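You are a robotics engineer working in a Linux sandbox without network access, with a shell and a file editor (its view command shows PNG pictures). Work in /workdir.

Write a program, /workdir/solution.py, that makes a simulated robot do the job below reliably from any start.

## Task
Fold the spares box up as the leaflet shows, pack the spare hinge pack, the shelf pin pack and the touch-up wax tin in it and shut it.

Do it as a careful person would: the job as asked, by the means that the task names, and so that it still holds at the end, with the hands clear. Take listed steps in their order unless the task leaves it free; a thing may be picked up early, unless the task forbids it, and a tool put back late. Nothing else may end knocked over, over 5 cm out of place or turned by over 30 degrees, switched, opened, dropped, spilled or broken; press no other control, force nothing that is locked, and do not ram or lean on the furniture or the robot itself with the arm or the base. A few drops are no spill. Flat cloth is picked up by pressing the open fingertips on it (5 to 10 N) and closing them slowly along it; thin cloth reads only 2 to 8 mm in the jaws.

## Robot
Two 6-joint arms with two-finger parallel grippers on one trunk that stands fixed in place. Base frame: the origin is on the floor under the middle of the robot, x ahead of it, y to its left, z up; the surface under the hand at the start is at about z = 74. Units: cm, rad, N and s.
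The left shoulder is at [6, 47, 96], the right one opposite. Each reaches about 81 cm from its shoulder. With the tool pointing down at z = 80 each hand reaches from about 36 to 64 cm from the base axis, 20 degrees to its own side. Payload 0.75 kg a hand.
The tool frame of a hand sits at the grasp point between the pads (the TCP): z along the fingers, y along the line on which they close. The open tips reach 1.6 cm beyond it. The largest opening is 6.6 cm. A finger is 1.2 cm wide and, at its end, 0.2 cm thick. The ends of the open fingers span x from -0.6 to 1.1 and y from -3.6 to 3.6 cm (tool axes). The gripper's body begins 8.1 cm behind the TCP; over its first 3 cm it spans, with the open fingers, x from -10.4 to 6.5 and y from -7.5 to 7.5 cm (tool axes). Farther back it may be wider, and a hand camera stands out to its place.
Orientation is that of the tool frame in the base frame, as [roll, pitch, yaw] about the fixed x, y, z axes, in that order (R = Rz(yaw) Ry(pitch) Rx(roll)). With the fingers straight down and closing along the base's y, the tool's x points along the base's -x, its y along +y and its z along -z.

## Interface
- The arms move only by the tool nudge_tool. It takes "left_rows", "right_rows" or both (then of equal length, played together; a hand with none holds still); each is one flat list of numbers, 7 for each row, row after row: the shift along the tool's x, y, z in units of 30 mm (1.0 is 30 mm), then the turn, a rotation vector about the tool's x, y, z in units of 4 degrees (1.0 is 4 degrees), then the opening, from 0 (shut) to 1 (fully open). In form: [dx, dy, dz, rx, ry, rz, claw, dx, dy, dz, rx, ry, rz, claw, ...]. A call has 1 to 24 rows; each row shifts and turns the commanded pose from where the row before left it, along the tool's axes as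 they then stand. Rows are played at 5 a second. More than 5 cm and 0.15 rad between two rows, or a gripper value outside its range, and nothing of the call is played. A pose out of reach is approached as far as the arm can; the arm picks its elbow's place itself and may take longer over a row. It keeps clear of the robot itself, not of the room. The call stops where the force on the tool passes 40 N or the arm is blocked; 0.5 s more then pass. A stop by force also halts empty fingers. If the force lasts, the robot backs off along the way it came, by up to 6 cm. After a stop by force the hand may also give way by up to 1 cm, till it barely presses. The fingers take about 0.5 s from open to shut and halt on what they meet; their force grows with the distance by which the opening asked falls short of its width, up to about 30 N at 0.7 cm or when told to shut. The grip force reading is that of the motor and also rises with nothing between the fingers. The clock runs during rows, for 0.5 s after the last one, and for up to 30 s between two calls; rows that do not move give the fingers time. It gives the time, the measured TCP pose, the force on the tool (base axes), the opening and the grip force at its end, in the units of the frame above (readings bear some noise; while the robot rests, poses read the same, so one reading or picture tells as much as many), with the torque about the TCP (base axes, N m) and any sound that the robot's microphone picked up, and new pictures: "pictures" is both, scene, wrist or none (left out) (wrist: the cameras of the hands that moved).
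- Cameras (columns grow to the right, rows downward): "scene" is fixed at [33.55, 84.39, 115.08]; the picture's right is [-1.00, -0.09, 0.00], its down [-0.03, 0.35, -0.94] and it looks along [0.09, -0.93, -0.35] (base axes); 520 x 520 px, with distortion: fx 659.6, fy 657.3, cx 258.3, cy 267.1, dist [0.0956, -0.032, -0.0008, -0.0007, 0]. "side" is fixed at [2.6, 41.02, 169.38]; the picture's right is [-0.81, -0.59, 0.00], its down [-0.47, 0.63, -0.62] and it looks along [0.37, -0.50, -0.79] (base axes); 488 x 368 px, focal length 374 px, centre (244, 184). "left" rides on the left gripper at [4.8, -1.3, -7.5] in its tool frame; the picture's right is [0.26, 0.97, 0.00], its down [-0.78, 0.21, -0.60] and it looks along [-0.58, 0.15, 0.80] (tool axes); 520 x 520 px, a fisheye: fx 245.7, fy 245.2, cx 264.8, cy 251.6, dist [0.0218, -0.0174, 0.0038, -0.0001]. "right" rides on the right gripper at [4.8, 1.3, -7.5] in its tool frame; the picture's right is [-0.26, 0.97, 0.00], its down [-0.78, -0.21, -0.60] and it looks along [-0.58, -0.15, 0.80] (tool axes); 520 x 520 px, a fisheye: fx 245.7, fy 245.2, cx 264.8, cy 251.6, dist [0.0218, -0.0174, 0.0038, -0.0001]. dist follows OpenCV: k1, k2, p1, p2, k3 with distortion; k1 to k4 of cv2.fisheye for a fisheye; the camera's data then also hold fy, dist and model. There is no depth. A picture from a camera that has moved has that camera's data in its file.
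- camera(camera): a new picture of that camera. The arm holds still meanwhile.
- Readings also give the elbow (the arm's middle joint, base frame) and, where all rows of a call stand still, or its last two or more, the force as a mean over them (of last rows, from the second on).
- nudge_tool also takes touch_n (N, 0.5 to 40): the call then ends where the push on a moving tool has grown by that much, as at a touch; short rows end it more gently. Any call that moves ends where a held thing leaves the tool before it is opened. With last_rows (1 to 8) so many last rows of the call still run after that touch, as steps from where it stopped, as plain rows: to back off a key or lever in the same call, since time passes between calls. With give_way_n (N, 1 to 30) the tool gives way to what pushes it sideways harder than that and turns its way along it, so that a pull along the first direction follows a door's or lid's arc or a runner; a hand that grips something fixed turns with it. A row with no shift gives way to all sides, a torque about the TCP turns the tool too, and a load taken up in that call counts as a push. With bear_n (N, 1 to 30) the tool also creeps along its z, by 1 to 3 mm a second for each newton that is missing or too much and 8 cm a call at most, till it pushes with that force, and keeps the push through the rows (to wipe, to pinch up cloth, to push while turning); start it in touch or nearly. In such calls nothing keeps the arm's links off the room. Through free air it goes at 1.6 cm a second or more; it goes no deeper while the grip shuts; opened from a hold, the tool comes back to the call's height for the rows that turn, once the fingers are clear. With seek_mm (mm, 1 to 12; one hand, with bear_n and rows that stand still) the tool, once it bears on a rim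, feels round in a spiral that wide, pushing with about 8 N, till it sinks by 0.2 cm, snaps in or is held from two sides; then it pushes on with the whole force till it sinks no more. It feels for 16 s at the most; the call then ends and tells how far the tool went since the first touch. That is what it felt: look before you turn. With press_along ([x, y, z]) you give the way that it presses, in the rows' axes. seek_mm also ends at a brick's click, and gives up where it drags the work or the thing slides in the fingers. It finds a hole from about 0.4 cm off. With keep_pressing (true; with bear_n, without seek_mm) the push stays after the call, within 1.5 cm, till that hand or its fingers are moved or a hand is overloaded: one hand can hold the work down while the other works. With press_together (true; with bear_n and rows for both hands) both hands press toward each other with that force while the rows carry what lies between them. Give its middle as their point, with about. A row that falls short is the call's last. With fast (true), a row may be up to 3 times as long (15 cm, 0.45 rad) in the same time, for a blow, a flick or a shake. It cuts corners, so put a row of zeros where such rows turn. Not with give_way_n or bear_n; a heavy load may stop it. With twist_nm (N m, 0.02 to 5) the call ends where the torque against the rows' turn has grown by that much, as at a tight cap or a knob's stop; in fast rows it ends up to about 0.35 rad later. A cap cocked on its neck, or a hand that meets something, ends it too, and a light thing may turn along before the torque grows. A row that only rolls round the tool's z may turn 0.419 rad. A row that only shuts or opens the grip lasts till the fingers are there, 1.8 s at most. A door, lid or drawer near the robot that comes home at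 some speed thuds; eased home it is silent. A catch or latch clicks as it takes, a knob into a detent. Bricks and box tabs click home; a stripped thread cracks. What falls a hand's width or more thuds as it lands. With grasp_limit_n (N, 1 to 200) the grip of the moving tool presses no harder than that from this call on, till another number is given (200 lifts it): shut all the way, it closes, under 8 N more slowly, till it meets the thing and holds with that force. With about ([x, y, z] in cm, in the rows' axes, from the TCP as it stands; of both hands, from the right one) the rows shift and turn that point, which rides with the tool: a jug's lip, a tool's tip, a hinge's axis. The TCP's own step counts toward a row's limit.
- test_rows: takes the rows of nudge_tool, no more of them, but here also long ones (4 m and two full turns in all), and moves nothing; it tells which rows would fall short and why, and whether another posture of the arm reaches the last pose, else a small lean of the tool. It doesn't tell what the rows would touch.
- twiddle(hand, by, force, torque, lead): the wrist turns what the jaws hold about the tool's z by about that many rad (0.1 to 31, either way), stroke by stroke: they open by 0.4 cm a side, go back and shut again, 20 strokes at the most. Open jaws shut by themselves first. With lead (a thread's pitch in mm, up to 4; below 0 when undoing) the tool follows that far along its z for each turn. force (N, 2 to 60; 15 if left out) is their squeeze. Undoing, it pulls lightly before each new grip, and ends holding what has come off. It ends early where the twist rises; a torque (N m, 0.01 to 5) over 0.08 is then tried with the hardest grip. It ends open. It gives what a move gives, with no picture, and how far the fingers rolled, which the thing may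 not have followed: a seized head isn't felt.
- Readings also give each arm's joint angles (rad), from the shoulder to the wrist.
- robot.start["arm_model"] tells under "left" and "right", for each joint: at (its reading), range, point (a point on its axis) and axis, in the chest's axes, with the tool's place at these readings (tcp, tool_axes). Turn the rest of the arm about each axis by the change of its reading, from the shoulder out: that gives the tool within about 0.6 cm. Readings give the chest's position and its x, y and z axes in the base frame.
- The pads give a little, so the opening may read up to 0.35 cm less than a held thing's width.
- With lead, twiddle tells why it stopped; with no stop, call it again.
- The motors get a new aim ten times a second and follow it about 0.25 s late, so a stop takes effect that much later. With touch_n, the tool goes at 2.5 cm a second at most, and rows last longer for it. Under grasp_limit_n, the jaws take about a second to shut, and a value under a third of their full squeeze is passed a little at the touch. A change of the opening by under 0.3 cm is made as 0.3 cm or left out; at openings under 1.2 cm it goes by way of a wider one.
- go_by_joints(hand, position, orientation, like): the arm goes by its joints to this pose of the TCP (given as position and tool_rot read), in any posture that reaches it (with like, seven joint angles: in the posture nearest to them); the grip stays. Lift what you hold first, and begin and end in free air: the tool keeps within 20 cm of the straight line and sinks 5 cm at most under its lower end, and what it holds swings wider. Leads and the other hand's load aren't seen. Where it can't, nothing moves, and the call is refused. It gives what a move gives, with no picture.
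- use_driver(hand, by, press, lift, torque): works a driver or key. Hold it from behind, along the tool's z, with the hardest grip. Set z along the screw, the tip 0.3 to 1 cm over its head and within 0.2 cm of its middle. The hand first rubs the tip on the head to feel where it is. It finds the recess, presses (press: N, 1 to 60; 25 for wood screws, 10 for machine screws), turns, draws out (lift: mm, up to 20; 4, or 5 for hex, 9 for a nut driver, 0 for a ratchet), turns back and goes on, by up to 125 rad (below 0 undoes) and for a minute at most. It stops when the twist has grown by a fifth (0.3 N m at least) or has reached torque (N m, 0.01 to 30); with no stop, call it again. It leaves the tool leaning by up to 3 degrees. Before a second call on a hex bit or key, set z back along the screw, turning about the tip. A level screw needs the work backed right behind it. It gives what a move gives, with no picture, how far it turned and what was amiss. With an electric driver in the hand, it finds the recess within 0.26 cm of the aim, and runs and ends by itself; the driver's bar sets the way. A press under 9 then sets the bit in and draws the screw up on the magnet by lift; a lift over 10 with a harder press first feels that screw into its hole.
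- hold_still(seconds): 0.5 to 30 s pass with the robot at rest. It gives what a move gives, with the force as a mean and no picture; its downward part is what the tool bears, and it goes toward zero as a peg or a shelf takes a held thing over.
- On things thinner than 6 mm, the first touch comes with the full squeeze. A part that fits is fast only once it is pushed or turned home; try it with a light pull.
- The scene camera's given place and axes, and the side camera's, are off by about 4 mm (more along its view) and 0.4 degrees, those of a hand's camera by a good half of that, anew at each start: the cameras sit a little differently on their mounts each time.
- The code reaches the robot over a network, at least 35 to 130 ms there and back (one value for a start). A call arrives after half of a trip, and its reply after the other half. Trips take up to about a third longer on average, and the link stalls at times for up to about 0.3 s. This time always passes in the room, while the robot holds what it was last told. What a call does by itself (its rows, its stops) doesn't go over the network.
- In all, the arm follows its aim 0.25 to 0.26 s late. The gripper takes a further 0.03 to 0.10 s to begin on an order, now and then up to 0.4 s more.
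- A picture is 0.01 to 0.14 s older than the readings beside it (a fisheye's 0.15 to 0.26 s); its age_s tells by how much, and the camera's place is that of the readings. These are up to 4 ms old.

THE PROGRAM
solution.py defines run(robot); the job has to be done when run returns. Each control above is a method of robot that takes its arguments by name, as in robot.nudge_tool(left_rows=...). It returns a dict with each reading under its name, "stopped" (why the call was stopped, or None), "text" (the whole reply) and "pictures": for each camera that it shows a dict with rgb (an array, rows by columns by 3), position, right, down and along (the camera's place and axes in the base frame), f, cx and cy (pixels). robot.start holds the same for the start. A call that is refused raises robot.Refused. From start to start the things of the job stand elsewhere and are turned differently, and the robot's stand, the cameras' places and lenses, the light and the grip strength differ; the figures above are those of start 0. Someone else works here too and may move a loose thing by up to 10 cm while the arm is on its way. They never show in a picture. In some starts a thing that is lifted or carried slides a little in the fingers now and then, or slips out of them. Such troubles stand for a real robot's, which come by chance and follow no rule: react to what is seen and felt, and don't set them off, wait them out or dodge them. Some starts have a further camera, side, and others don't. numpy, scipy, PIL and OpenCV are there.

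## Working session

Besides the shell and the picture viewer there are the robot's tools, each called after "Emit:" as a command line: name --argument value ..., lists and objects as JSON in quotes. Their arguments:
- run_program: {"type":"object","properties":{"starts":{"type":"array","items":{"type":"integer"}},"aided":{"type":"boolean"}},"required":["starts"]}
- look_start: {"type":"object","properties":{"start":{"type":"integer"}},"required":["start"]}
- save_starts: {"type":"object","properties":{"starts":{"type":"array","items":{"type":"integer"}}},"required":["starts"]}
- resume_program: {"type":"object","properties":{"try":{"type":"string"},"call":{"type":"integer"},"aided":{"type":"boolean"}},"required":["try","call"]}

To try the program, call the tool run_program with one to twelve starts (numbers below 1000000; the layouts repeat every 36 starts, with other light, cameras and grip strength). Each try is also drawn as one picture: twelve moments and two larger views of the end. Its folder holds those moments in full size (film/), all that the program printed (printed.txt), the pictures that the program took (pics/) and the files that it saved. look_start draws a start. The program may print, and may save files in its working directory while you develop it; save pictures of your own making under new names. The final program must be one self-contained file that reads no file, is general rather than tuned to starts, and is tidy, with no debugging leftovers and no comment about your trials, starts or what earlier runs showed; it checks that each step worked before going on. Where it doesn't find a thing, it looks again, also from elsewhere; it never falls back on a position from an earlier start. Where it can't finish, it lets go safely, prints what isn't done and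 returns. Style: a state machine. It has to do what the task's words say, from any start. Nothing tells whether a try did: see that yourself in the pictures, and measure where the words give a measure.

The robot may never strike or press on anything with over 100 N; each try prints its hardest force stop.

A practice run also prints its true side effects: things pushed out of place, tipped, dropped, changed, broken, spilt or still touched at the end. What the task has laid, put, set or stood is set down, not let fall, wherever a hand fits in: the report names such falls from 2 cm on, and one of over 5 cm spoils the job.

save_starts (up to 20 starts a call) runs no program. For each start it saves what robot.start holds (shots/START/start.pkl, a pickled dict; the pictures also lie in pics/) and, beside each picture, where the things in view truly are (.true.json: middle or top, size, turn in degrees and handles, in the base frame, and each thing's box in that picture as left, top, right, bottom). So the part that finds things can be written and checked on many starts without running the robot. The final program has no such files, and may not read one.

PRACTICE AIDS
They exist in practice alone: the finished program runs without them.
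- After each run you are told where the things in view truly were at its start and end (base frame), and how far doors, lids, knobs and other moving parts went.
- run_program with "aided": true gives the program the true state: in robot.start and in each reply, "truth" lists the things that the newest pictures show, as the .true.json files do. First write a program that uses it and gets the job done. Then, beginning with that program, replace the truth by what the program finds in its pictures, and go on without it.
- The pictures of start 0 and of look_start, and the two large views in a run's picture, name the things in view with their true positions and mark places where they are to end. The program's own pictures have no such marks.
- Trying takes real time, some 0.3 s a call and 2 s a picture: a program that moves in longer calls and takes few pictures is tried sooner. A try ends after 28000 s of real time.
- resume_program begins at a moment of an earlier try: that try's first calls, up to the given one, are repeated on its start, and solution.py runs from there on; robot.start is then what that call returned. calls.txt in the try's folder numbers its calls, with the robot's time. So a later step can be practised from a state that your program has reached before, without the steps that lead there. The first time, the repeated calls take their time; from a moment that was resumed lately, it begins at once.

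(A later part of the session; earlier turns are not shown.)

```bash
cd /workdir; cat src/c_sight.py src/d_room.py
```

```text
# ---------------------------------------------------------------------------------- seeing

def finger(w):
    """Corners of a finger at an opening, in tool axes from the point between the tips."""
    return np.array([(x, w / 2 + y, -up) for up, wide, thick in
                     ((0, .7, .2), (1.6, 1.4, 1), (3.6, 2.2, 1.8), (5.6, 2.9, 2.4), (7.4, 2.9, 2.4))
                     for x in (-wide, wide) for y in (0, thick)])


class View:
    """A picture from a hand's fisheye."""

    def __init__(self, arm, picture, tones=None):
        self.arm, self.joints = arm, arm.angles
        self.focus = np.array([picture["f"], picture["fy"]])
        self.centre = np.array([picture["cx"], picture["cy"]])
        self.dist = np.array(picture["dist"], float)
        tip, tool = arm.forward(self.joints)[:2]
        self.seat = tool.T @ (picture["position"] - tip + arm.stand)
        self.mount = tool.T @ np.column_stack([picture[k] for k in ("right", "down", "along")])
        self.locate(arm.offset, np.zeros(6), arm.stand)
        rgb = cv2.GaussianBlur(picture["rgb"].astype(np.float32), (0, 0), .7)
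        rows, columns = np.indices(rgb.shape[:2])
        hidden = (np.hypot(columns - self.centre[0], rows - self.centre[1]) > 290).astype(np.uint8)
        hidden[440:] = 1
        for side in (1, -1):
            corners = self.project(self.tip + (finger(arm.width) * (1, side, 1)) @ self.tool.T)
            cv2.fillConvexPoly(hidden, cv2.convexHull(corners.astype(np.int32)), 1)
        self.tones = tones or self.find_tones(rgb[hidden == 0])
        white, wood = self.tones
        self.colour = rgb / white
        least, most = self.colour.min(2), self.colour.max(2)
        self.card = (least - wood * most) / (1 - wood)      # 1 on lit card, 0 on wood and cut edges
        black = cv2.morphologyEx((most < .24).astype(np.uint8), cv2.MORPH_OPEN, np.ones((7, 7)))
        self.hidden = cv2.dilate(hidden, np.ones((7, 7)))
        self.blind = self.hidden | cv2.dilate(black, np.ones((7, 7)))

    def imagined(self, pose):
        """The same camera, without a picture, with the hand at another pose."""
        view = copy.copy(self)
        view.joints, view.blind = self.arm.solve(pose) - self.arm.offset, self.hidden
        return view

    @staticmethod
    def find_tones(pixels):
        """The colour of lit card, and the share of blue in the wood."""
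        blue = pixels.min(1)
        white = np.median(pixels[blue > np.percentile(blue, 95)], axis=0)
        pixels = pixels / white
        pixels = pixels[pixels.max(1) > .3]
        shares = pixels.min(1) / pixels.max(1)
        return white, np.median(shares[shares < .78])

    def locate(self, offset, slip, stand):
        """Sets the camera's place from the arm's errors and the camera's slip on the hand."""
        tip, self.tool, pivots, self.hinges = self.arm.forward(self.joints + offset)
        self.tip, self.pivots = tip + stand - self.arm.stand, pivots + stand - self.arm.stand
        self.eye = self.tip + self.tool @ (self.seat + slip[:3])
        self.R = self.tool @ turn(slip[3:]) @ self.mount

    def project(self, points):
        local = (points - self.eye) @ self.R
        radius = np.hypot(local[..., :1], local[..., 1:2]) + 1e-9
        angle = np.arctan2(radius, local[..., 2:])
        bent = angle * np.polyval([*self.dist[::-1], 1], angle ** 2)
        return local[..., :2] / radius * bent * self.focus + self.centre

    def on_plane(self, pixels, height):
        """The points of a level plane that these pixels show."""
        flat = (pixels - self.centre) / self.focus
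        bent = np.linalg.norm(flat, axis=-1, keepdims=True) + 1e-9
        angle = bent
        for _ in range(4):
            angle = bent / np.polyval([*self.dist[::-1], 1], angle ** 2)
        rays = np.concatenate([flat / bent * np.sin(angle), np.cos(angle)], -1) @ self.R.T
        return self.eye + rays * (height - self.eye[2]) / np.minimum(rays[..., 2:], -1e-3)

    @staticmethod
    def read(image, pixels, outside=0., order=1):
        return map_coordinates(image, [pixels[..., 1], pixels[..., 0]], order=order, cval=outside)

    def whiteness(self):
        """1 for card and paper, -1 for wood and 0 where nothing can be seen."""
        share = self.colour.min(2) / (self.colour.max(2) + 1e-3)
        return np.clip(5 * (share - self.tones[1]) / (1 - self.tones[1]) - 2, -1, 1) * (1 - self.blind)

    def sees(self, pixels):
        return self.read(self.blind, pixels, 1, 0) == 0


Edges = namedtuple("Edges", "panel cut points pixels normals pull")


def visible_edges(view, box, among=slice(None)):
    """The edge points of the box at which this view should show card giving way to brown."""
    points, outs, normals = (part[among] for part in box.rim())
    panel, cut = SHAPE.panel[among], SHAPE.cut[among]
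    distance = np.linalg.norm(view.eye - points, axis=1, keepdims=True)
    toward = (view.eye - points) / distance
    facing = (normals * toward).sum(1, keepdims=True)
    across = np.cross(np.cross(outs, normals), toward)
    across /= np.linalg.norm(across, axis=1, keepdims=True)
    across *= np.sign((across * outs).sum(1, keepdims=True))
    face = np.sign(facing) * normals
    points = points + CARD / 2 * np.where(cut[:, None], face, across)
    band = -CARD * (face * across).sum(1) * view.focus[0] / distance[:, 0]     # its width in pixels
    own = np.arange(len(NAMES))[:, None] == panel
    inside = np.where(own, -np.inf, box.hits(view.eye, points - .2 * across)).max(0)
    beyond = np.where(own, -np.inf, box.hits(view.eye, points + .25 * across)).max(0)
    pixels = view.project(points)
    keep = (view.sees(pixels) & (inside < .2) & (beyond < .2) & (np.abs(facing[:, 0]) > .12)
            & (np.isinf(beyond) | cut & (band > 1.3)))
    points, pixels, across = points[keep], pixels[keep], across[keep]
    slopes = np.stack([view.project(points + .01 * way) - pixels for way in (X, Y, Z)], 2) * 100
    along = np.einsum("nij,nj->ni", slopes, np.cross(outs, normals)[keep])
    ways = along[:, ::-1] * (1, -1) / np.linalg.norm(along, axis=1, keepdims=True)
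    pull = np.einsum("ni,nij->nj", ways, slopes)
    sign = np.sign((pull * across).sum(1, keepdims=True))
    return Edges(panel[keep], cut[keep], points, pixels, ways * sign, pull * sign)


def match_edges(view, edges, reach):
    """How far out (pixels) the picture has each edge, and how clearly (0 to 1)."""
    steps = np.arange(-reach - 2, reach + 2.1, .5)
    pixels = edges.pixels[:, None] + steps[:, None] * edges.normals[:, None]
    values = view.read(view.card, pixels)
    inner, outer = np.maximum(values[:, :-6], values[:, 1:-5]), values[:, 5:-1]
    steps = steps[3:-3]
    clear = np.clip((inner - outer) / np.maximum(inner, .3) * 1.7, 0, 1) * (inner > .12)
    clear *= view.sees(pixels[:, 3:-3])
    drop = values[:, 1:-5] - values[:, 5:-1]
    peaks = (drop[:, 1:-1] >= drop[:, :-2]) & (drop[:, 1:-1] > drop[:, 2:])
    best = (peaks * (clear * np.exp(-.5 * (steps / reach) ** 2))[:, 1:-1]).argmax(1) + 1
    rows = np.arange(len(best))
    before, top, after = (drop[rows, best + k] for k in (-1, 0, 1))
    fine = .25 * (before - after) / np.minimum(before - 2 * top + after, -1e-6)
    return steps[best] + np.clip(fine, -.5, .5), clear[rows, best] * peaks[rows, best - 1]


PLACE, ANGLES, JITTER = slice(30, 33), slice(33, 47), slice(47, 53)
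UNSURE = 5          # degrees of doubt from which a crease's angle has to be searched for

Fit = namedtuple("Fit", "quality state spread seen")


class Tracker:
    """A Kalman filter on the arms' joint offsets, their cameras' seats and the box's state."""

    def __init__(self, arms):
        self.arms = list(arms)
        self.flip = 1
        self.mean = np.zeros(53)
        hand = [.01, .008, .008, .04, .04, .04] + [.17] * 3 + [.003] * 3 + [.3, .15, .12]
        self.spread = np.diag(np.square(hand * 2 + [9, 9, 30] + [.2] * 14 + [0] * 6))

    @property
    def box(self):
        return Box(self.mean[PLACE], self.mean[ANGLES], self.flip)

    def hand(self, arm):
        """Where the state has an arm's joint offsets, its camera's slip and its stand."""
        first = 15 * self.arms.index(arm)
        return slice(first, first + 6), slice(first + 6, first + 12), slice(first + 12, first + 15)

    def forget(self, where, doubt):
        index = np.arange(len(self.mean))[where]
        self.spread[index] = self.spread[:, index] = 0
        self.spread[index, index] = np.square(doubt)

    def expect(self, name, angle, doubt):
        """Notes that a crease has been worked, and about where it should have come to rest."""
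        index = ANGLES.start + CREASES.index(name)
        self.mean[index] = angle
        self.forget([index], doubt)

    def loosen(self, place, angles):
        """Allows for the box having shifted, and for these creases having moved by so much."""
        more = np.zeros(len(self.mean))
        more[PLACE] = place, place, 4 * place
        more[ANGLES] = [angles.get(name, .1 + .8 * (abs(angle) > 1.5)) for name, angle in self.box.angles.items()]
        self.spread += np.diag(more ** 2)

    def doubt(self, name):
        index = ANGLES.start + CREASES.index(name)
        return np.sqrt(self.spread[index, index])

    def adopt(self, mean, spread):
        self.mean, self.spread = mean, spread
        for arm in self.arms:
            arm.offset, _, arm.stand = (mean[part].copy() for part in self.hand(arm))

    def touch(self, arm, height):
        """Learns from the fingertips being at a known height."""
        tip, _, pivots, hinges = arm.forward(arm.angles + arm.offset)
        slope = np.zeros(len(self.mean))
        joints, _, stand = self.hand(arm)
        slope[joints], slope[stand] = np.cross(hinges, tip - pivots)[:, 2], Z
        gain = self.spread @ slope / (slope @ self.spread @ slope + .04 ** 2)
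        self.adopt(self.mean + gain * (height - tip[2]), self.spread - np.outer(gain, slope @ self.spread))

    def stage(self, view, state):
        """Puts the camera where this state has it, and gives the state's box."""
        joints, slip, stand = self.hand(view.arm)
        view.locate(state[joints], state[slip] + state[JITTER], state[stand])
        return Box(state[PLACE], state[ANGLES], self.flip)

    def place_camera(self, view):
        """Puts the camera of any picture where the present state has it."""
        view.locate(*(self.mean[part] for part in self.hand(view.arm)))

    def slopes(self, view, box, edges):
        """How many pixels each edge point moves out for each unit of the state."""
        def about(pivots, hinges):
            return np.einsum("nj,nkj->nk", edges.pull, np.cross(hinges, edges.points[:, None] - pivots))

        joints, slip, stand = self.hand(view.arm)
        result = np.zeros((len(edges.points), len(self.mean)))
        result[:, joints], result[:, stand] = -about(view.pivots, view.hinges), -edges.pull
        result[:, slip] = result[:, JITTER] = -np.hstack([edges.pull @ view.tool, about(view.eye, view.tool.T)])
        result[:, PLACE] = np.hstack([edges.pull[:, :2], np.radians(about(box.origin, Z))])
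        pivots = np.einsum("kij,kj->ki", box.turns, [p.crease for p in PANELS.values()]) + box.shifts
        outs = np.einsum("kij,kj->ki", box.turns, [p.out for p in PANELS.values()])
        swings = about(pivots, np.cross(outs, box.turns[:, :, 2])) * MOVES[:, edges.panel].T
        result[:, ANGLES] = np.radians(swings[:, 1:])
        return result

    def refine(self, view, state, reaches, trusted):
        """Fits the state to the edges of the trusted panels."""
        prior = np.linalg.inv(self.spread)
        for reach in reaches:
            box = self.stage(view, state)
            edges = visible_edges(view, box, trusted[SHAPE.panel])
            found, clear = match_edges(view, edges, reach)
            slopes, step = self.slopes(view, box, edges), np.zeros(len(state))
            for scale in np.maximum(reach / np.arange(1.5, 5), .9):
                miss = (found - slopes @ step) / scale
                weights = clear ** 2 * np.where(edges.cut, .3, .1) / (scale * (1 + miss ** 2)) ** 2
                sureness = prior + slopes.T @ (weights[:, None] * slopes)
                step = np.linalg.solve(sureness, slopes.T @ (weights * found) - prior @ (state - self.mean))
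            state = state + step
        return state, np.linalg.inv(sureness)

    def agreement(self, view, state, among=slice(None), reach=2.):
        """For each edge that should be seen: its panel, and how well the picture bears it out."""
        edges = visible_edges(view, self.stage(view, state), among)
        found, clear = match_edges(view, edges, reach)
        return edges.panel, clear * np.exp(-.5 * (found / reach) ** 2)

    def scan(self, view, state, name, trusted):
        """Tries one crease at all its likely angles."""
        index, doubt = ANGLES.start + CREASES.index(name), self.doubt(name)
        angles = self.mean[index] + np.arange(-2.5 * doubt, 2.5 * doubt, 1.2 if name == "lid" else 2.5)
        scores = []
        for angle in angles:
            state[index] = angle
            fit = self.agreement(view, state, trusted[SHAPE.panel], 2.5)[1]
            scores.append((fit - .35).sum() - ((angle - self.mean[index]) / doubt) ** 2)
        state[index] = angles[np.argmax(scores)]

    def search(self, view, reach, twist):
        """The state with the box where its outline fits best, within so many cm and degrees."""
        state = self.mean.copy()
        box = self.stage(view, state)
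        points, outs, _ = box.rim()
        around = (points + 1.6 * outs)[SHAPE.cut][::3]
        around = around[np.isinf(box.hits(view.eye, around).max(0))]
        points = np.vstack([box.folded(SHAPE.faces[::3]), around]) - box.origin
        signs = np.where(np.arange(len(points)) < len(points) - len(around), 1, -1.5)
        image = cv2.GaussianBlur(view.whiteness(), (0, 0), 2)
        steps = np.linspace(-reach, reach, 2 * min(int(reach), 13) + 1)
        places = box.origin + np.array([(x, y, 0) for x in steps for y in steps])
        best = -np.inf
        for yaw in np.arange(-twist, twist + .1, 4.):
            pixels = view.project(places[:, None] + points @ spin(Z, yaw).T)
            scores = view.read(image, pixels, order=0) @ signs
            if scores.max() > best:
                best, state[PLACE] = scores.max(), [*places[scores.argmax(), :2], box.place[2] + yaw]
        return state

    def fit(self, view, state, reaches):
        """Fits the state to a picture: first the panels that are well known, then the others."""
        trusted = np.array([all(self.doubt(k) < UNSURE for k in lineage(name)[:-1]) for name in NAMES])
        state, spread = self.refine(view, state, reaches, trusted)
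        for k, name in enumerate(NAMES):
            if not trusted[k]:
                trusted[k] = True
                if self.doubt(name) >= UNSURE:
                    self.scan(view, state, name, trusted)
                    state, spread = self.refine(view, state, (3,), trusted)
        state, spread = self.refine(view, state, (4, 3, 2.5), trusted)
        panels, fits = self.agreement(view, state)
        seen = {name for k, name in enumerate(NAMES)
                if fits[panels == k].sum() > max(3, .5 * (panels == k).sum())}
        surprise = (state - self.mean) @ np.linalg.solve(self.spread, state - self.mean)
        return Fit(fits.sum() / (len(fits) + 10) - max(0, surprise - 60) / 300, state, spread, seen)

    def adopt_fit(self, view, fit):
        """Takes the fit over, but for the doubtful creases that the picture doesn't show."""
        unseen = [(name, angle, self.doubt(name)) for name, angle in self.box.angles.items()
                  if self.doubt(name) >= UNSURE and name not in fit.seen]
        self.adopt(fit.state, fit.spread)
        self.stage(view, fit.state)
        for guess in unseen:
            self.expect(*guess)

    def see(self, view, reach=0):
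        """Takes in a picture; with a reach (cm), the box is looked for that far off if need be."""
        self.mean[JITTER] = 0
        self.forget(JITTER, [.06] * 3 + [.002] * 3)
        fit = self.fit(view, self.mean.copy(), (14, 9, 6, 4))
        if fit.quality < .7 and reach:
            loose = copy.copy(self)
            loose.spread = self.spread.copy()
            loose.forget(PLACE, [9, 9, 30])
            found = self.search(view, reach, 44)
            others = [tracker.fit(view, found.copy(), (20, 14, 9, 6, 4)) for tracker in (self, loose)]
            fit = max(fit, others[0], others[1]._replace(quality=others[1].quality - .04),
                      key=lambda f: f.quality)
        self.quality = fit.quality
        if fit.quality > .55:
            self.adopt_fit(view, fit)
        return fit.quality > .55

    def worth(self, view, names):
        """How much a picture from an imagined view would tell of the box's place and these creases."""
        box = self.stage(view, self.mean)
        edges = visible_edges(view, box)
        wanted = [*range(PLACE.start, PLACE.stop), *(ANGLES.start + CREASES.index(n) for n in names)]
        slopes = self.slopes(view, box, edges)[edges.cut][:, wanted] * ([.1, .1, .5] + [1.5] * len(names))
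        doubts = np.diag(np.linalg.inv(.05 * slopes.T @ slopes + .02 * np.eye(len(wanted))))
        return -np.log(doubts + .1).sum() + np.log(1 + edges.cut.sum())


# ---------------------------------------------------------------------------------- the room

class Solid:
    """A convex obstacle: what lies behind all of its faces, each given by a normal and a point."""

    def __init__(self, *faces):
        self.normals = np.array([normal for normal, _ in faces])
        self.offsets = np.array([normal @ point for normal, point in faces])

    def gap(self, points, shifts=np.zeros((1, 3))):
        """The least distance of the points, for each shift of them."""
        inside = (self.normals @ points.T).astype(np.float32)[:, None]
        moved = (shifts @ self.normals.T - self.offsets).astype(np.float32).T[..., None]
        return (inside + moved).max(0).min(1, initial=99)


PLATFORM = Solid((X, 17 * X), (Z, 83.3 * Z), (-Z, 78.3 * Z))      # on which the arms stand

# corners of the gripper's rail, wrist, fisheye and camera mount, in tool axes from the tips
BODY = np.array([(x, y, -up) for xs, ys, ups in (
    ((-2.3, 2.3), (-7.5, -3.7, 3.7, 7.5), (9.1, 11.4)), ((-3.5, 3.5), (-4, 4), (15, 22)),
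    ((6.5,), (-3, 3), (8.2, 12)), ((-5, -11), (-3, 3), (12.6, 16.6)))
    for x in xs for y in ys for up in ups])


def hand_points(poses):
    return np.vstack([pose.p + np.vstack([finger(pose.w), finger(pose.w) * (1, -1, 1), BODY]) @ pose.R.T
                      for pose in poses])


def table_evidence(views, box, points):
    """How white (1) or wooden (-1) these points look on the whole, leaving the box aside."""
    total = count = 0
    for view in views:
        value = view.read(view.whiteness(), view.project(points), order=0)
        value *= np.isinf(box.hits(view.eye, points).max(0))
        total, count = total + value, count + (value != 0)
    return total / np.maximum(count, 1)


def find_table_edge(views, box):
    """What lies short of the table's near edge, as an obstacle to anything that needs the table."""
    points = np.array([(x, y, TABLE) for x in np.arange(12, 40, .5) for y in np.arange(-40, 41, 2.)])
    white = table_evidence(views, box, points)
    white[SHAPE.label(box.local(points)) >= 0] = -1
    ways = [spin(Z, yaw) @ X for yaw in np.arange(-24, 25, 1.5)]
    _, way, x = max(((np.sum(white[(points - x * X) @ way < 0]), way, x)
                     for way in ways for x in np.arange(6, 38, .5)), key=lambda edge: edge[0])
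    return Solid((way, x * X))


def find_leaflet(views, box):
    """The leaflet, which stands like an easel behind the box, from its white lower border."""
    across = np.linspace(-20, 20, 21)
    inside = [(h * .4, s, h) for s in across for h in (.4, 1.)] + \
             [(h * .4, s, h) for s in (-20.3, 20.3) for h in range(2, 12)]
    outside = [(d, s, 0) for s in across for d in (-.5, -1.5)] + \
              [(h * .4, s, h) for s in (-22.5, 22.5) for h in np.arange(.5, 5.5, .5)]
    points = np.array(inside + outside)
    signs = np.repeat([1, -1], [len(inside), len(outside)])
    images = []
    for view in views:
        blank = np.zeros(view.blind.shape, np.uint8)
        for k, panel in enumerate(PANELS.values()):
            corners = np.column_stack([panel.outline, 0 * panel.outline[:, 0]])
            cv2.fillPoly(blank, [view.project(corners @ box.turns[k].T + box.shifts[k]).astype(np.int32)], 1)
        images.append(np.where(cv2.dilate(blank, np.ones((5, 5))), -1, view.whiteness()))
    best = np.array([64., 0, 0])
    for reach, steps in (((22, 30, 32), (1.5, 3, 4)), ((1.5, 3, 4), (.3, .6, .8))):
        xs, ys, yaws = (np.arange(c - r, c + r + .01, s) for c, r, s in zip(best, reach, steps))
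        feet = np.array([(x, y, TABLE) for x in xs for y in ys])
        scores = np.array([sum(view.read(image, view.project(feet[:, None] + points @ spin(Z, yaw).T), order=0)
                               for view, image in zip(views, images)) @ signs for yaw in yaws])
        yaw, foot = np.unravel_index(scores.argmax(), scores.shape)
        best = np.array([*feet[foot, :2], yaws[yaw]])
    if scores.max() < .3 * len(points) * len(views):
        return None
    foot, (back, along, _) = np.array([*best[:2], TABLE]), spin(Z, best[2]).T
    return Solid((Z * sin(19) - back * cos(19), foot), (along, foot + 21.5 * along),
                 (-along, foot - 21.5 * along), (back, foot + 20 * back), (Z, foot + 27 * Z))


class Item:
    """A thing to be packed: its looks, its place in the box and where it was last seen."""

    def __init__(self, name, size, berth, tint):
        self.name, self.size, self.berth, self.tint = name, size, berth, tint
        self.round = size[0] == size[1]
        self.centre, self.yaw, self.lying, self.error = None, 0., size, np.inf

    def corners(self, centre, yaw, lying, lowest=0.):
        """The corners of the item, standing on `centre` with this length, width and height."""
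        plan = [(x, y) for x in (-1, 1) for y in (-1, 1)]
        if self.round:
            plan = [(cos(a), sin(a)) for a in range(0, 360, 20)]
        points = np.array([(x / 2, y / 2, z) for x, y in plan for z in (lowest, 1)])
        return centre + (points * lying) @ spin(Z, yaw).T

    def points(self):
        return self.corners(self.centre, self.yaw, self.lying)

    def solid(self):
        length, width, _ = spin(Z, self.yaw).T * np.array(self.lying)[:, None] / 2
        return Solid((Z, self.centre + self.lying[2] * Z),
                     *((unit(way), self.centre + way) for way in (length, -length, width, -width)))

    def outlines(self, view):
        """The convex outlines (pixels) of the patches of the item's colour."""
        red, green, blue = np.log(view.colour + .03).transpose(2, 0, 1)
        mask = (self.tint(red - green, blue - green) & (view.hidden == 0)).astype(np.uint8)
        mask = cv2.morphologyEx(mask, cv2.MORPH_CLOSE, np.ones((5, 5)))
        patches = cv2.findContours(mask, cv2.RETR_EXTERNAL, cv2.CHAIN_APPROX_SIMPLE)[0]
        hulls = sorted(map(cv2.convexHull, patches), key=cv2.contourArea)[-3:]
        return [hull[:, 0].astype(float) for hull in hulls if cv2.contourArea(hull) > 60]

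    def sighting(self, view):
        """The best fit of the item's shape to a patch: error (cm), centre, yaw and how it lies."""
        ways = np.array([(cos(a), sin(a)) for a in range(0, 360, 15)]).T
        length, width, height = self.size
        shapes = [(self.size, 0, 0), (self.size, 1, 0)] if self.round else \
            [(self.size, 0, 0), ((length, height, width), 0, .05), ((width, height, length), 0, .05)]
        best = np.inf, None, 0, None
        for outline in self.outlines(view):
            flat = view.on_plane(outline, TABLE + height)
            middle, (a, b), yaw = cv2.minAreaRect(flat[:, :2].astype(np.float32))
            if not (12 < middle[0] < 90 and abs(middle[1]) < 75 and max(a, b) < 2.5 * length):
                continue
            scale = np.linalg.norm(view.eye - flat.mean(0)) / view.focus[0]
            for lying, lowest, odds in shapes:
                def misfit(place):
                    corners = self.corners(np.array([*place[:2], TABLE]), place[2], lying, lowest)
                    return scale * ((view.project(corners) @ ways).max(0) - (outline @ ways).max(0))

                for start in (yaw, yaw + 90)[:1 if self.round else 2]:
                    fit = least_squares(misfit, [*middle, start], x_scale=[1, 1, 10], max_nfev=15)
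                    error = np.sqrt(np.mean(fit.fun ** 2)) + odds
                    if error < best[0]:
                        best = error, np.array([*fit.x[:2], TABLE]), fit.x[2], lying
        return best

    def spot(self, view):
        """Notes the item's place if the picture shows it better than the pictures before."""
        sighting = self.sighting(view)
        if sighting[0] < min(self.error, .9):
            self.error, self.centre, self.yaw, self.lying = sighting


def items():
    return [Item("spare hinge pack", (9.5, 5., 2.4), (3.6, 0), lambda red, blue: (red < -.12) & (blue > .12)),
            Item("shelf pin pack", (6., 4.2, 2.2), (-3.8, -3.1), lambda red, blue: red > .42),
            Item("touch-up wax tin", (4.8, 4.8, 2.4), (-3.8, 3.3),
                 lambda red, blue: (red < -.1) & (blue < .03) & (blue > red - .03))]
```

```bash
cd /workdir; cat src/e_moves.py
```

```text
# ---------------------------------------------------------------------------------- moves
# Each move takes the box as last seen and a hand, and begins and ends in free air. `end` is -1 for
# the hand that works from the front wall's end of the box and 1 for the one at the lid's end.

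def raised(pose, height):
    """The pose with its tips at this height over the table."""
    return pose._replace(p=np.array([*pose.p[:2], TABLE + height]))


def press(box, hand, end, v, lean, force=18., u=0., z=CARD):
    """Puts the shut fingertips on the card and keeps pressing. It ends in touch."""
    def at(height):
        return box.hand(u, v, height + .6 * sin(lean), (0, -end), lean)

    hand.go(at(z + 8))
    hand.go(at(z + 1), step=1.5, rest=0)
    hand.go(at(z), step=.3, rest=0)
    hand.bear(-force * Z)


def clamp(box, hand, end, u, v, lean):
    """Grips a standing side at its foot and keeps pressing it on the table. It ends in touch."""
    def at(height, w):
        return box.hand(9.65 * u, v, height + .6 * sin(lean), (0, -end), lean, w)

    hand.go(at(8, 4.5))
    hand.go(at(1.2, 4.5), step=1.5, rest=0)
    hand.go(at(.8, 4.5), at(.8, 0), grasp_limit_n=200)
    hand.go(at(CARD, 0), step=.3, rest=0)
    hand.bear(-16 * Z)


def let_go(hand):
    """Ends a press or a clamp."""
    hand.bear(0 * Z)
    if hand.width > .1:
        hand.grip(3)
    hand.shift(9 * Z, step=1.5, rest=0)


def waypoints(box, place):
    far = max(np.linalg.norm((place - box.place)[:2]) / 1.2, abs(place[2] - box.place[2]) / 3, 1)
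    return [box.moved(box.place + t * (place - box.place)) for t in span(0, 1, 1 / far)]


def drag(box, hand, place, end, v, lean):
    """Shifts the flat blank under the fingertips; this can't turn it."""
    press(box, hand, end, v, lean, 10)
    way = np.array([*(place - box.place)[:2], 0])
    hand.load = -10 * Z + 3 * unit(way)
    hand.shift(way, step=.7, rest=2)
    hand.bear(0 * Z)
    hand.shift(9 * Z, step=1.5, rest=0)


def slide(box, hand, place, u, v, camera, lean):
    """Takes a standing wall by its faces and slides the box to a place."""
    hand.go(box.hand(u, v, 9, camera, lean, 4.5))
    hand.go(box.hand(u, v, 3, camera, lean, 4.5), step=1.2, rest=0)
    hand.grip(0, rest=2, grasp_limit_n=200)
    hand.play([stop.hand(u, v, 3, camera, lean) for stop in waypoints(box, place)], rest=2)
    hand.grip(3.5)
    hand.shift(6 * Z, step=1.5, rest=0)


def prise(box, hand, name, camera, along=0.):
    """Pins the card beside a crease with one finger, and prises the panel up with the other."""
    cut, rest = Section(box, name, camera, along), box[name]
    edge = cut.length * cos(rest) + CARD / 2 * sin(rest)
    gap, roll = min(.6, (OPEN - edge) * .32), -3 if rest < 3 else -2.2
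    above = cut.hand(cut.at(1.5, 8), 0, OPEN)
    hand.go(above)
    hand.go(*(cut.hand(cut.at(edge + gap, z), roll, OPEN, 1) for z in (8, 1.5)), step=1.2, rest=0)
    hand.go(cut.hand(cut.at(edge + gap, .6), roll, OPEN, 1), step=.3)
    hand.settle(cut.out)
    pivot = cut.at(edge + gap - OPEN, .2)
    hand.go(cut.hand(pivot, roll, OPEN, -1), step=.2, rest=0)
    hand.relax()
    hand.load = -22 * Z
    closing = [cut.hand(pivot, angle, OPEN - gap * min(k, 2) / 2, -1)._replace(w=OPEN - .4 * k) for k, angle
               in zip((1, 1, 2, 2, 3, 3, 4, 4), (-2.4, -2.2, -1.8, -1.4, -1, -.4, .5, 2))]
    hand.play([hand.aim] * 4 + closing, rest=0, grasp_limit_n=10)
    w, top = hand.width, 32 if rest < 3 else 52
    pivot = hand.aim.p - cut.way(2) * w / 2
    hand.play([cut.hand(pivot, angle, w, -1)._replace(w=0) for angle in span(2, top, 4)], rest=0)
    hand.play([cut.hand(pivot, angle, w, -1)._replace(w=hand.width - .6)
               for angle in span(top, max(top - 33, 8), 6)], rest=0)
    hand.relax()
    hand.play([hand.aim] * 2 + [hand.aim._replace(w=min(OPEN, w + .7))] * 2
              + [Pose(hand.aim.p + z * Z, hand.aim.R, OPEN) for z in (.5, 1, 1.5)], rest=0)
    hand.go(above, step=1.5, rest=0)


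def fold_over(box, hand, name, camera, along, lean, top, dwell):
    """Leads a raised panel over with one pad, far past upright, since the card springs back."""
    cut, rest, w = Section(box, name, camera, along), box[name], 6.5
    R, radius = box.hand(0, 0, 0, camera, lean).R, cut.length - 1.3

    def at(angle, clear=0.):
        x, z = radius * cos(angle), CARD / 2 + radius * sin(angle) - CARD / 2 * cos(angle)
        if angle <= 90:
            x = cut.length * cos(angle)
            z = max(.7, cut.length * sin(angle) - np.interp(angle, (30, 90), (2, 1.2)))
        return Pose(cut.at(x + CARD / 2 * sin(angle) + clear - w / 2, z), R, w)

    hand.go(raised(at(rest, .9), 8))
    hand.go(at(rest, .9), step=1.2, rest=0)
    hand.go(at(rest), step=.4, rest=0)
    hand.play([at(angle) for angle in span(rest, top - 12, 5)], rest=0)
    hand.load = 4 * cut.way(top + 90)
    hand.play([at(angle) for angle in span(top - 12, top, 3)], rest=2)
    hand.settle(cut.way(top + 90), .1)
    hand.wait(dwell)
    hand.relax()
    hand.play([at(angle) for angle in span(top, min(75, top - 70), 7)], rest=0)
    hand.go(raised(hand.aim, 8), rest=0)


def sweep_ear(box, hand, name, lean, top):
    """Sweeps an ear of a standing side into the box with the back of the shut fingers."""
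    u, v = np.sign(PANELS[name].crease[:2])

    def at(angle):
        clear = 1.15 * abs(cos(angle)) + 1.2 * abs(sin(angle)) + CARD / 2
        return box.hand(u * (9.65 - 3.8 * sin(angle) + clear * cos(angle)),
                        v * (8.32 + 3.8 * cos(angle) + clear * sin(angle)), 3.3, (0, -v), lean)

    angle = box[name] - 20
    hand.go(raised(at(angle), 8))
    hand.go(at(angle), step=1.2, rest=0)
    for goal in (max(100, angle + 10), top):
        hand.load = 3 * box.way(-u * cos(goal - 15), -v * sin(goal - 15))
        hand.play([at(a) for a in span(angle, goal, 6)])
        angle = goal
    hand.wait(15)
    hand.relax()
    hand.play([at(a) for a in span(top, 60, 8)], rest=0)
    hand.go(raised(hand.aim, 8), rest=0)


def wall_section(box):
    """The front wall's crease, its points at a radius and angle, and where the inner wall ends."""
    cut = Section(box, "front wall", (-1, 0))
    _, v, z = box.local(box.folded(np.array([[0, -19.55, CARD / 2]])))[0]
    return cut, lambda radius, angle: cut.at(0, CARD / 2) + radius * cut.way(angle), (-8.65 - v, z)


def scoop_wall(box, hand):
    """Gets under the raised inner wall and lifts it, with the front wall behind it."""
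    cut, arc, (x, _) = wall_section(box)
    path = [cut.at(x + 1.4, 6.5), cut.at(x + 1.4, .5), cut.at(x - .55, .5),
            *(arc(np.interp(a, (0, 105), (9.7, 8.1)), a) for a in range(15, 106, 15)), arc(8.8, 80), arc(8, 45)]
    hand.go(cut.hand(path[0], -32))
    hand.go(*(cut.hand(p, -32) for p in path[1:]), step=.7, angle=4, rest=0)
    hand.go(cut.hand(cut.at(8.5, 7), -25), cut.hand(cut.at(8.5, 11), -20), step=1.2, rest=0)


def break_wall_top(box, hand):
    """Grips the wall deep by its faces and rolls the wrist, which breaks its stiff top crease."""
    cut, arc, (x, z) = wall_section(box)
    slowly = dict(step=.7, angle=4, rest=0, grasp_limit_n=200)
    hand.go(cut.hand(cut.at(x + .1, z + 2), -20, 5))
    hand.go(*(cut.hand(arc(4.6, a), roll, w) for a, roll, w in
              ((42, -20, 4), (42, -20, 2), (45, -20, 0), (45, -19, 0))), **slowly)
    hand.go(cut.hand(arc(4.8, 35), 0), cut.hand(arc(5, 25), 20), **slowly)
    hand.load = -3 * Z
    hand.go(cut.hand(arc(5.1, 17), 35), cut.hand(arc(5.1, 15), 48), **slowly)
    hand.wait(8)
    hand.relax()
    hand.go(cut.hand(arc(5.3, 26), 15), cut.hand(arc(5.5, 28), 15, 5), **slowly)
    hand.go(cut.hand(cut.at(7.2, 2.2), 0, OPEN, 1), cut.hand(cut.at(7.2, 10), 0, OPEN, 1), step=1., rest=0)


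def roll_wall_over(box, hand):
    """Leads the front wall up with the outer finger and the inner wall down with the inner one."""
    cut, arc, _ = wall_section(box)
    slowly = dict(step=.7, angle=4, rest=0, grasp_limit_n=200)
    hand.go(cut.hand(cut.at(7.2, 10), 0, OPEN, 1))
    hand.go(cut.hand(cut.at(7.2, 2.2), 0, OPEN, 1), cut.hand(cut.at(6, 1.8), -25, OPEN, 1), **slowly)
    hand.go(*(cut.hand(arc(4.7, a) + CARD / 2 * cut.way(a - 90), np.interp(a, (30, 85), (-25, -40)), OPEN, 1)
              for a in (25, 45, 60, 75, 88)), **slowly)
    for x, z, roll, w, less, load in ((.2, 4.8, -40, 4.2, 0, 0), (.14, 4.8, -20, 3.8, 0, 0),
                                      (.14, 4.6, 0, 3.4, .1, 2), (.2, 2.5, 0, 3.3, 0, 2), (.2, .75, 0, 3.3, 0, 0),
                                      (.14, .75, 0, 2.4, .3, 0), (.14, .75, 0, 1, 1, 0)):
        hand.load = -load * Z
        hand.go(cut.hand(cut.at(x, z), roll, w, 1)._replace(w=w - less), **slowly)
    hand.grip(0, rest=3)
    hand.grip(2.5)
    hand.shift(8 * Z, step=1., rest=0)


def lock_wall(box, hand, height, roll):
    """Squeezes the doubled wall and rocks it, so that its tabs click into their slots."""
    cut = Section(box, "front wall", (-1, 0))
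    hand.go(cut.hand(cut.at(-.35, 9), 0, 5))
    hand.go(cut.hand(cut.at(-.35, height), 0, 5), step=1., rest=0)
    hand.grip(0, rest=3, grasp_limit_n=200)
    hand.go(cut.hand(hand.aim.p, roll), angle=2, rest=2)
    hand.go(cut.hand(hand.aim.p, 0), angle=2)
    hand.grip(3)
    hand.shift(7 * Z, step=1.2, rest=0)


def lid_section(box):
    """The back wall's crease, and where the lid ends as a radius and an angle about it."""
    _, v, z = box.local(box.folded(np.array([[0, 30.2, CARD / 2]])))[0] - (0, 8.65, CARD / 2)
    return Section(box, "back wall", (-1, 0)), np.hypot(v, z), np.degrees(np.arctan2(z, v))


def scoop_lid(box, hand, x, z, top, radius):
    """Gets under the lid's end, which is at x and z, and swings it up. Gives the poses by angle."""
    cut = lid_section(box)[0]
    z = max(z - 2.5, .45)
    lean, first, reach = min(62, 46 + 5 * z), np.degrees(np.arctan2(z, x - 1)), np.hypot(z, x - 1)

    def at(angle):
        r = np.interp(angle, (first, first + 12, 65), (reach, reach - 2, radius))
        return cut.hand(cut.at(0, CARD / 2) + r * cut.way(angle) + .2 * cut.way(angle - 90),
                        -np.interp(angle, (first, first + 12, 50, 90), (lean, 66, 66, 50)))

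    hand.go(cut.hand(cut.at(x + 2, z + 9), -lean))
    hand.go(cut.hand(cut.at(x + 2, z), -lean), cut.hand(cut.at(x - 1, z), -lean), step=1.2)
    hand.play([at(angle) for angle in span(first, top, 3)], rest=2)
    return at


def raise_back_wall(box, hand):
    """Stands the back wall and the lid up, and lets them spring back."""
    _, v, z = box.local(box.folded(np.array([[0, 34.65, CARD / 2]])))[0]
    at = scoop_lid(box, hand, v - 8.65, z, 92, 16.3)
    hand.wait(3)
    hand.play([at(angle) for angle in span(92, 38, 5)], rest=0)
    hand.shift(box.way(0, 9), rest=0)


def lay_lid_back(box, hand):
    """Lays the lid on the table, where its wings and flap can be worked."""
    cut, _, angle = lid_section(box)

    def at(a):
        return cut.hand(cut.at(0, .3) + 20 * cut.way(a), 0)

    hand.go(raised(at(angle + 8), 21.6 * sin(angle) + 8))
    hand.go(at(angle + 8), rest=0)
    hand.play([at(a) for a in span(angle + 8, 0, 4)])
    hand.wait(15)
    hand.play([at(a) for a in span(0, 40, 5)], rest=0)


def lift_lid(box, hand, top):
    """Lifts the lid by its flap, so that it stays far enough off the table to get under it."""
    (cut, radius, rest), flap = lid_section(box), box["flap"]

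    def at(angle, w, clear=0.):
        p = cut.at(0, 0) + radius * cut.way(angle) + (2.4 + clear) * cut.way(angle + flap)
        return cut.hand(p, angle + flap - 90, w)

    hand.go(at(rest, 4, 6))
    hand.go(at(rest, 4), step=1.2, rest=0)
    hand.grip(0, rest=2, grasp_limit_n=200)
    hand.play([at(angle, 0) for angle in span(rest, top, 3)])
    hand.wait(8)
    hand.play([at(angle, 0) for angle in span(top, 25, 4)])
    hand.go(at(25, 5), at(25, 5, 6), rest=0)


def astride_fold(box, gap, w=6.5):
    """Open jaws on the fold between back wall and lid, with the lid `gap` degrees from shut.

    The upper finger brings the lid down and the lower one keeps the back wall upright.
    """
    cut, lean = lid_section(box)[0], np.interp(gap, (0, 22, 90), (22, 35, 50))
    radius = min(5.8, (6.5 * cos(lean) - CARD / 2) / max(cos(gap), .1)) if gap > 22 else \
        (6.5 * cos(lean) - CARD / 2) / cos(gap)
    return cut.hand(cut.at(0, 5.44) + radius * cut.way(180 - gap) + CARD / 2 * cut.way(90 - gap), -lean, w, -1)


def bring_lid_over(box, hand, gap):
    """Stands the lid up and brings it over till it is `gap` degrees from shut. It ends in touch."""
    _, radius, angle = lid_section(box)
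    scoop_lid(box, hand, radius * cos(angle), radius * sin(angle), 89, 14.8)
    hand.wait(20)
    hand.go(astride_fold(box, 90, 0), astride_fold(box, 90), step=1.)
    hand.play([astride_fold(box, g) for g in span(90, gap, 3.5)], rest=3)


def on_flap(box, gap, flap, radius):
    """Shut fingers with their upper corner on the flap, at a radius from its crease."""
    cut = lid_section(box)[0]
    p = cut.at(0, 5.44) + 16.32 * cut.way(180 - gap) + radius * cut.way(180 - gap + flap)
    p = p + CARD / 2 * cut.way(90 - gap + flap) - box.way(0, .4, .4)
    return box.hand(*box.local(p), (0, 1), 45)


def tuck_reach(box, hand):
    """The poses that the hand at the front needs for tucking the flap in."""
    hand.go(*(on_flap(box, *pose) for pose in ((24, 20, 4), (24, 108, 2.4), (11, 110, 1.6))))
```

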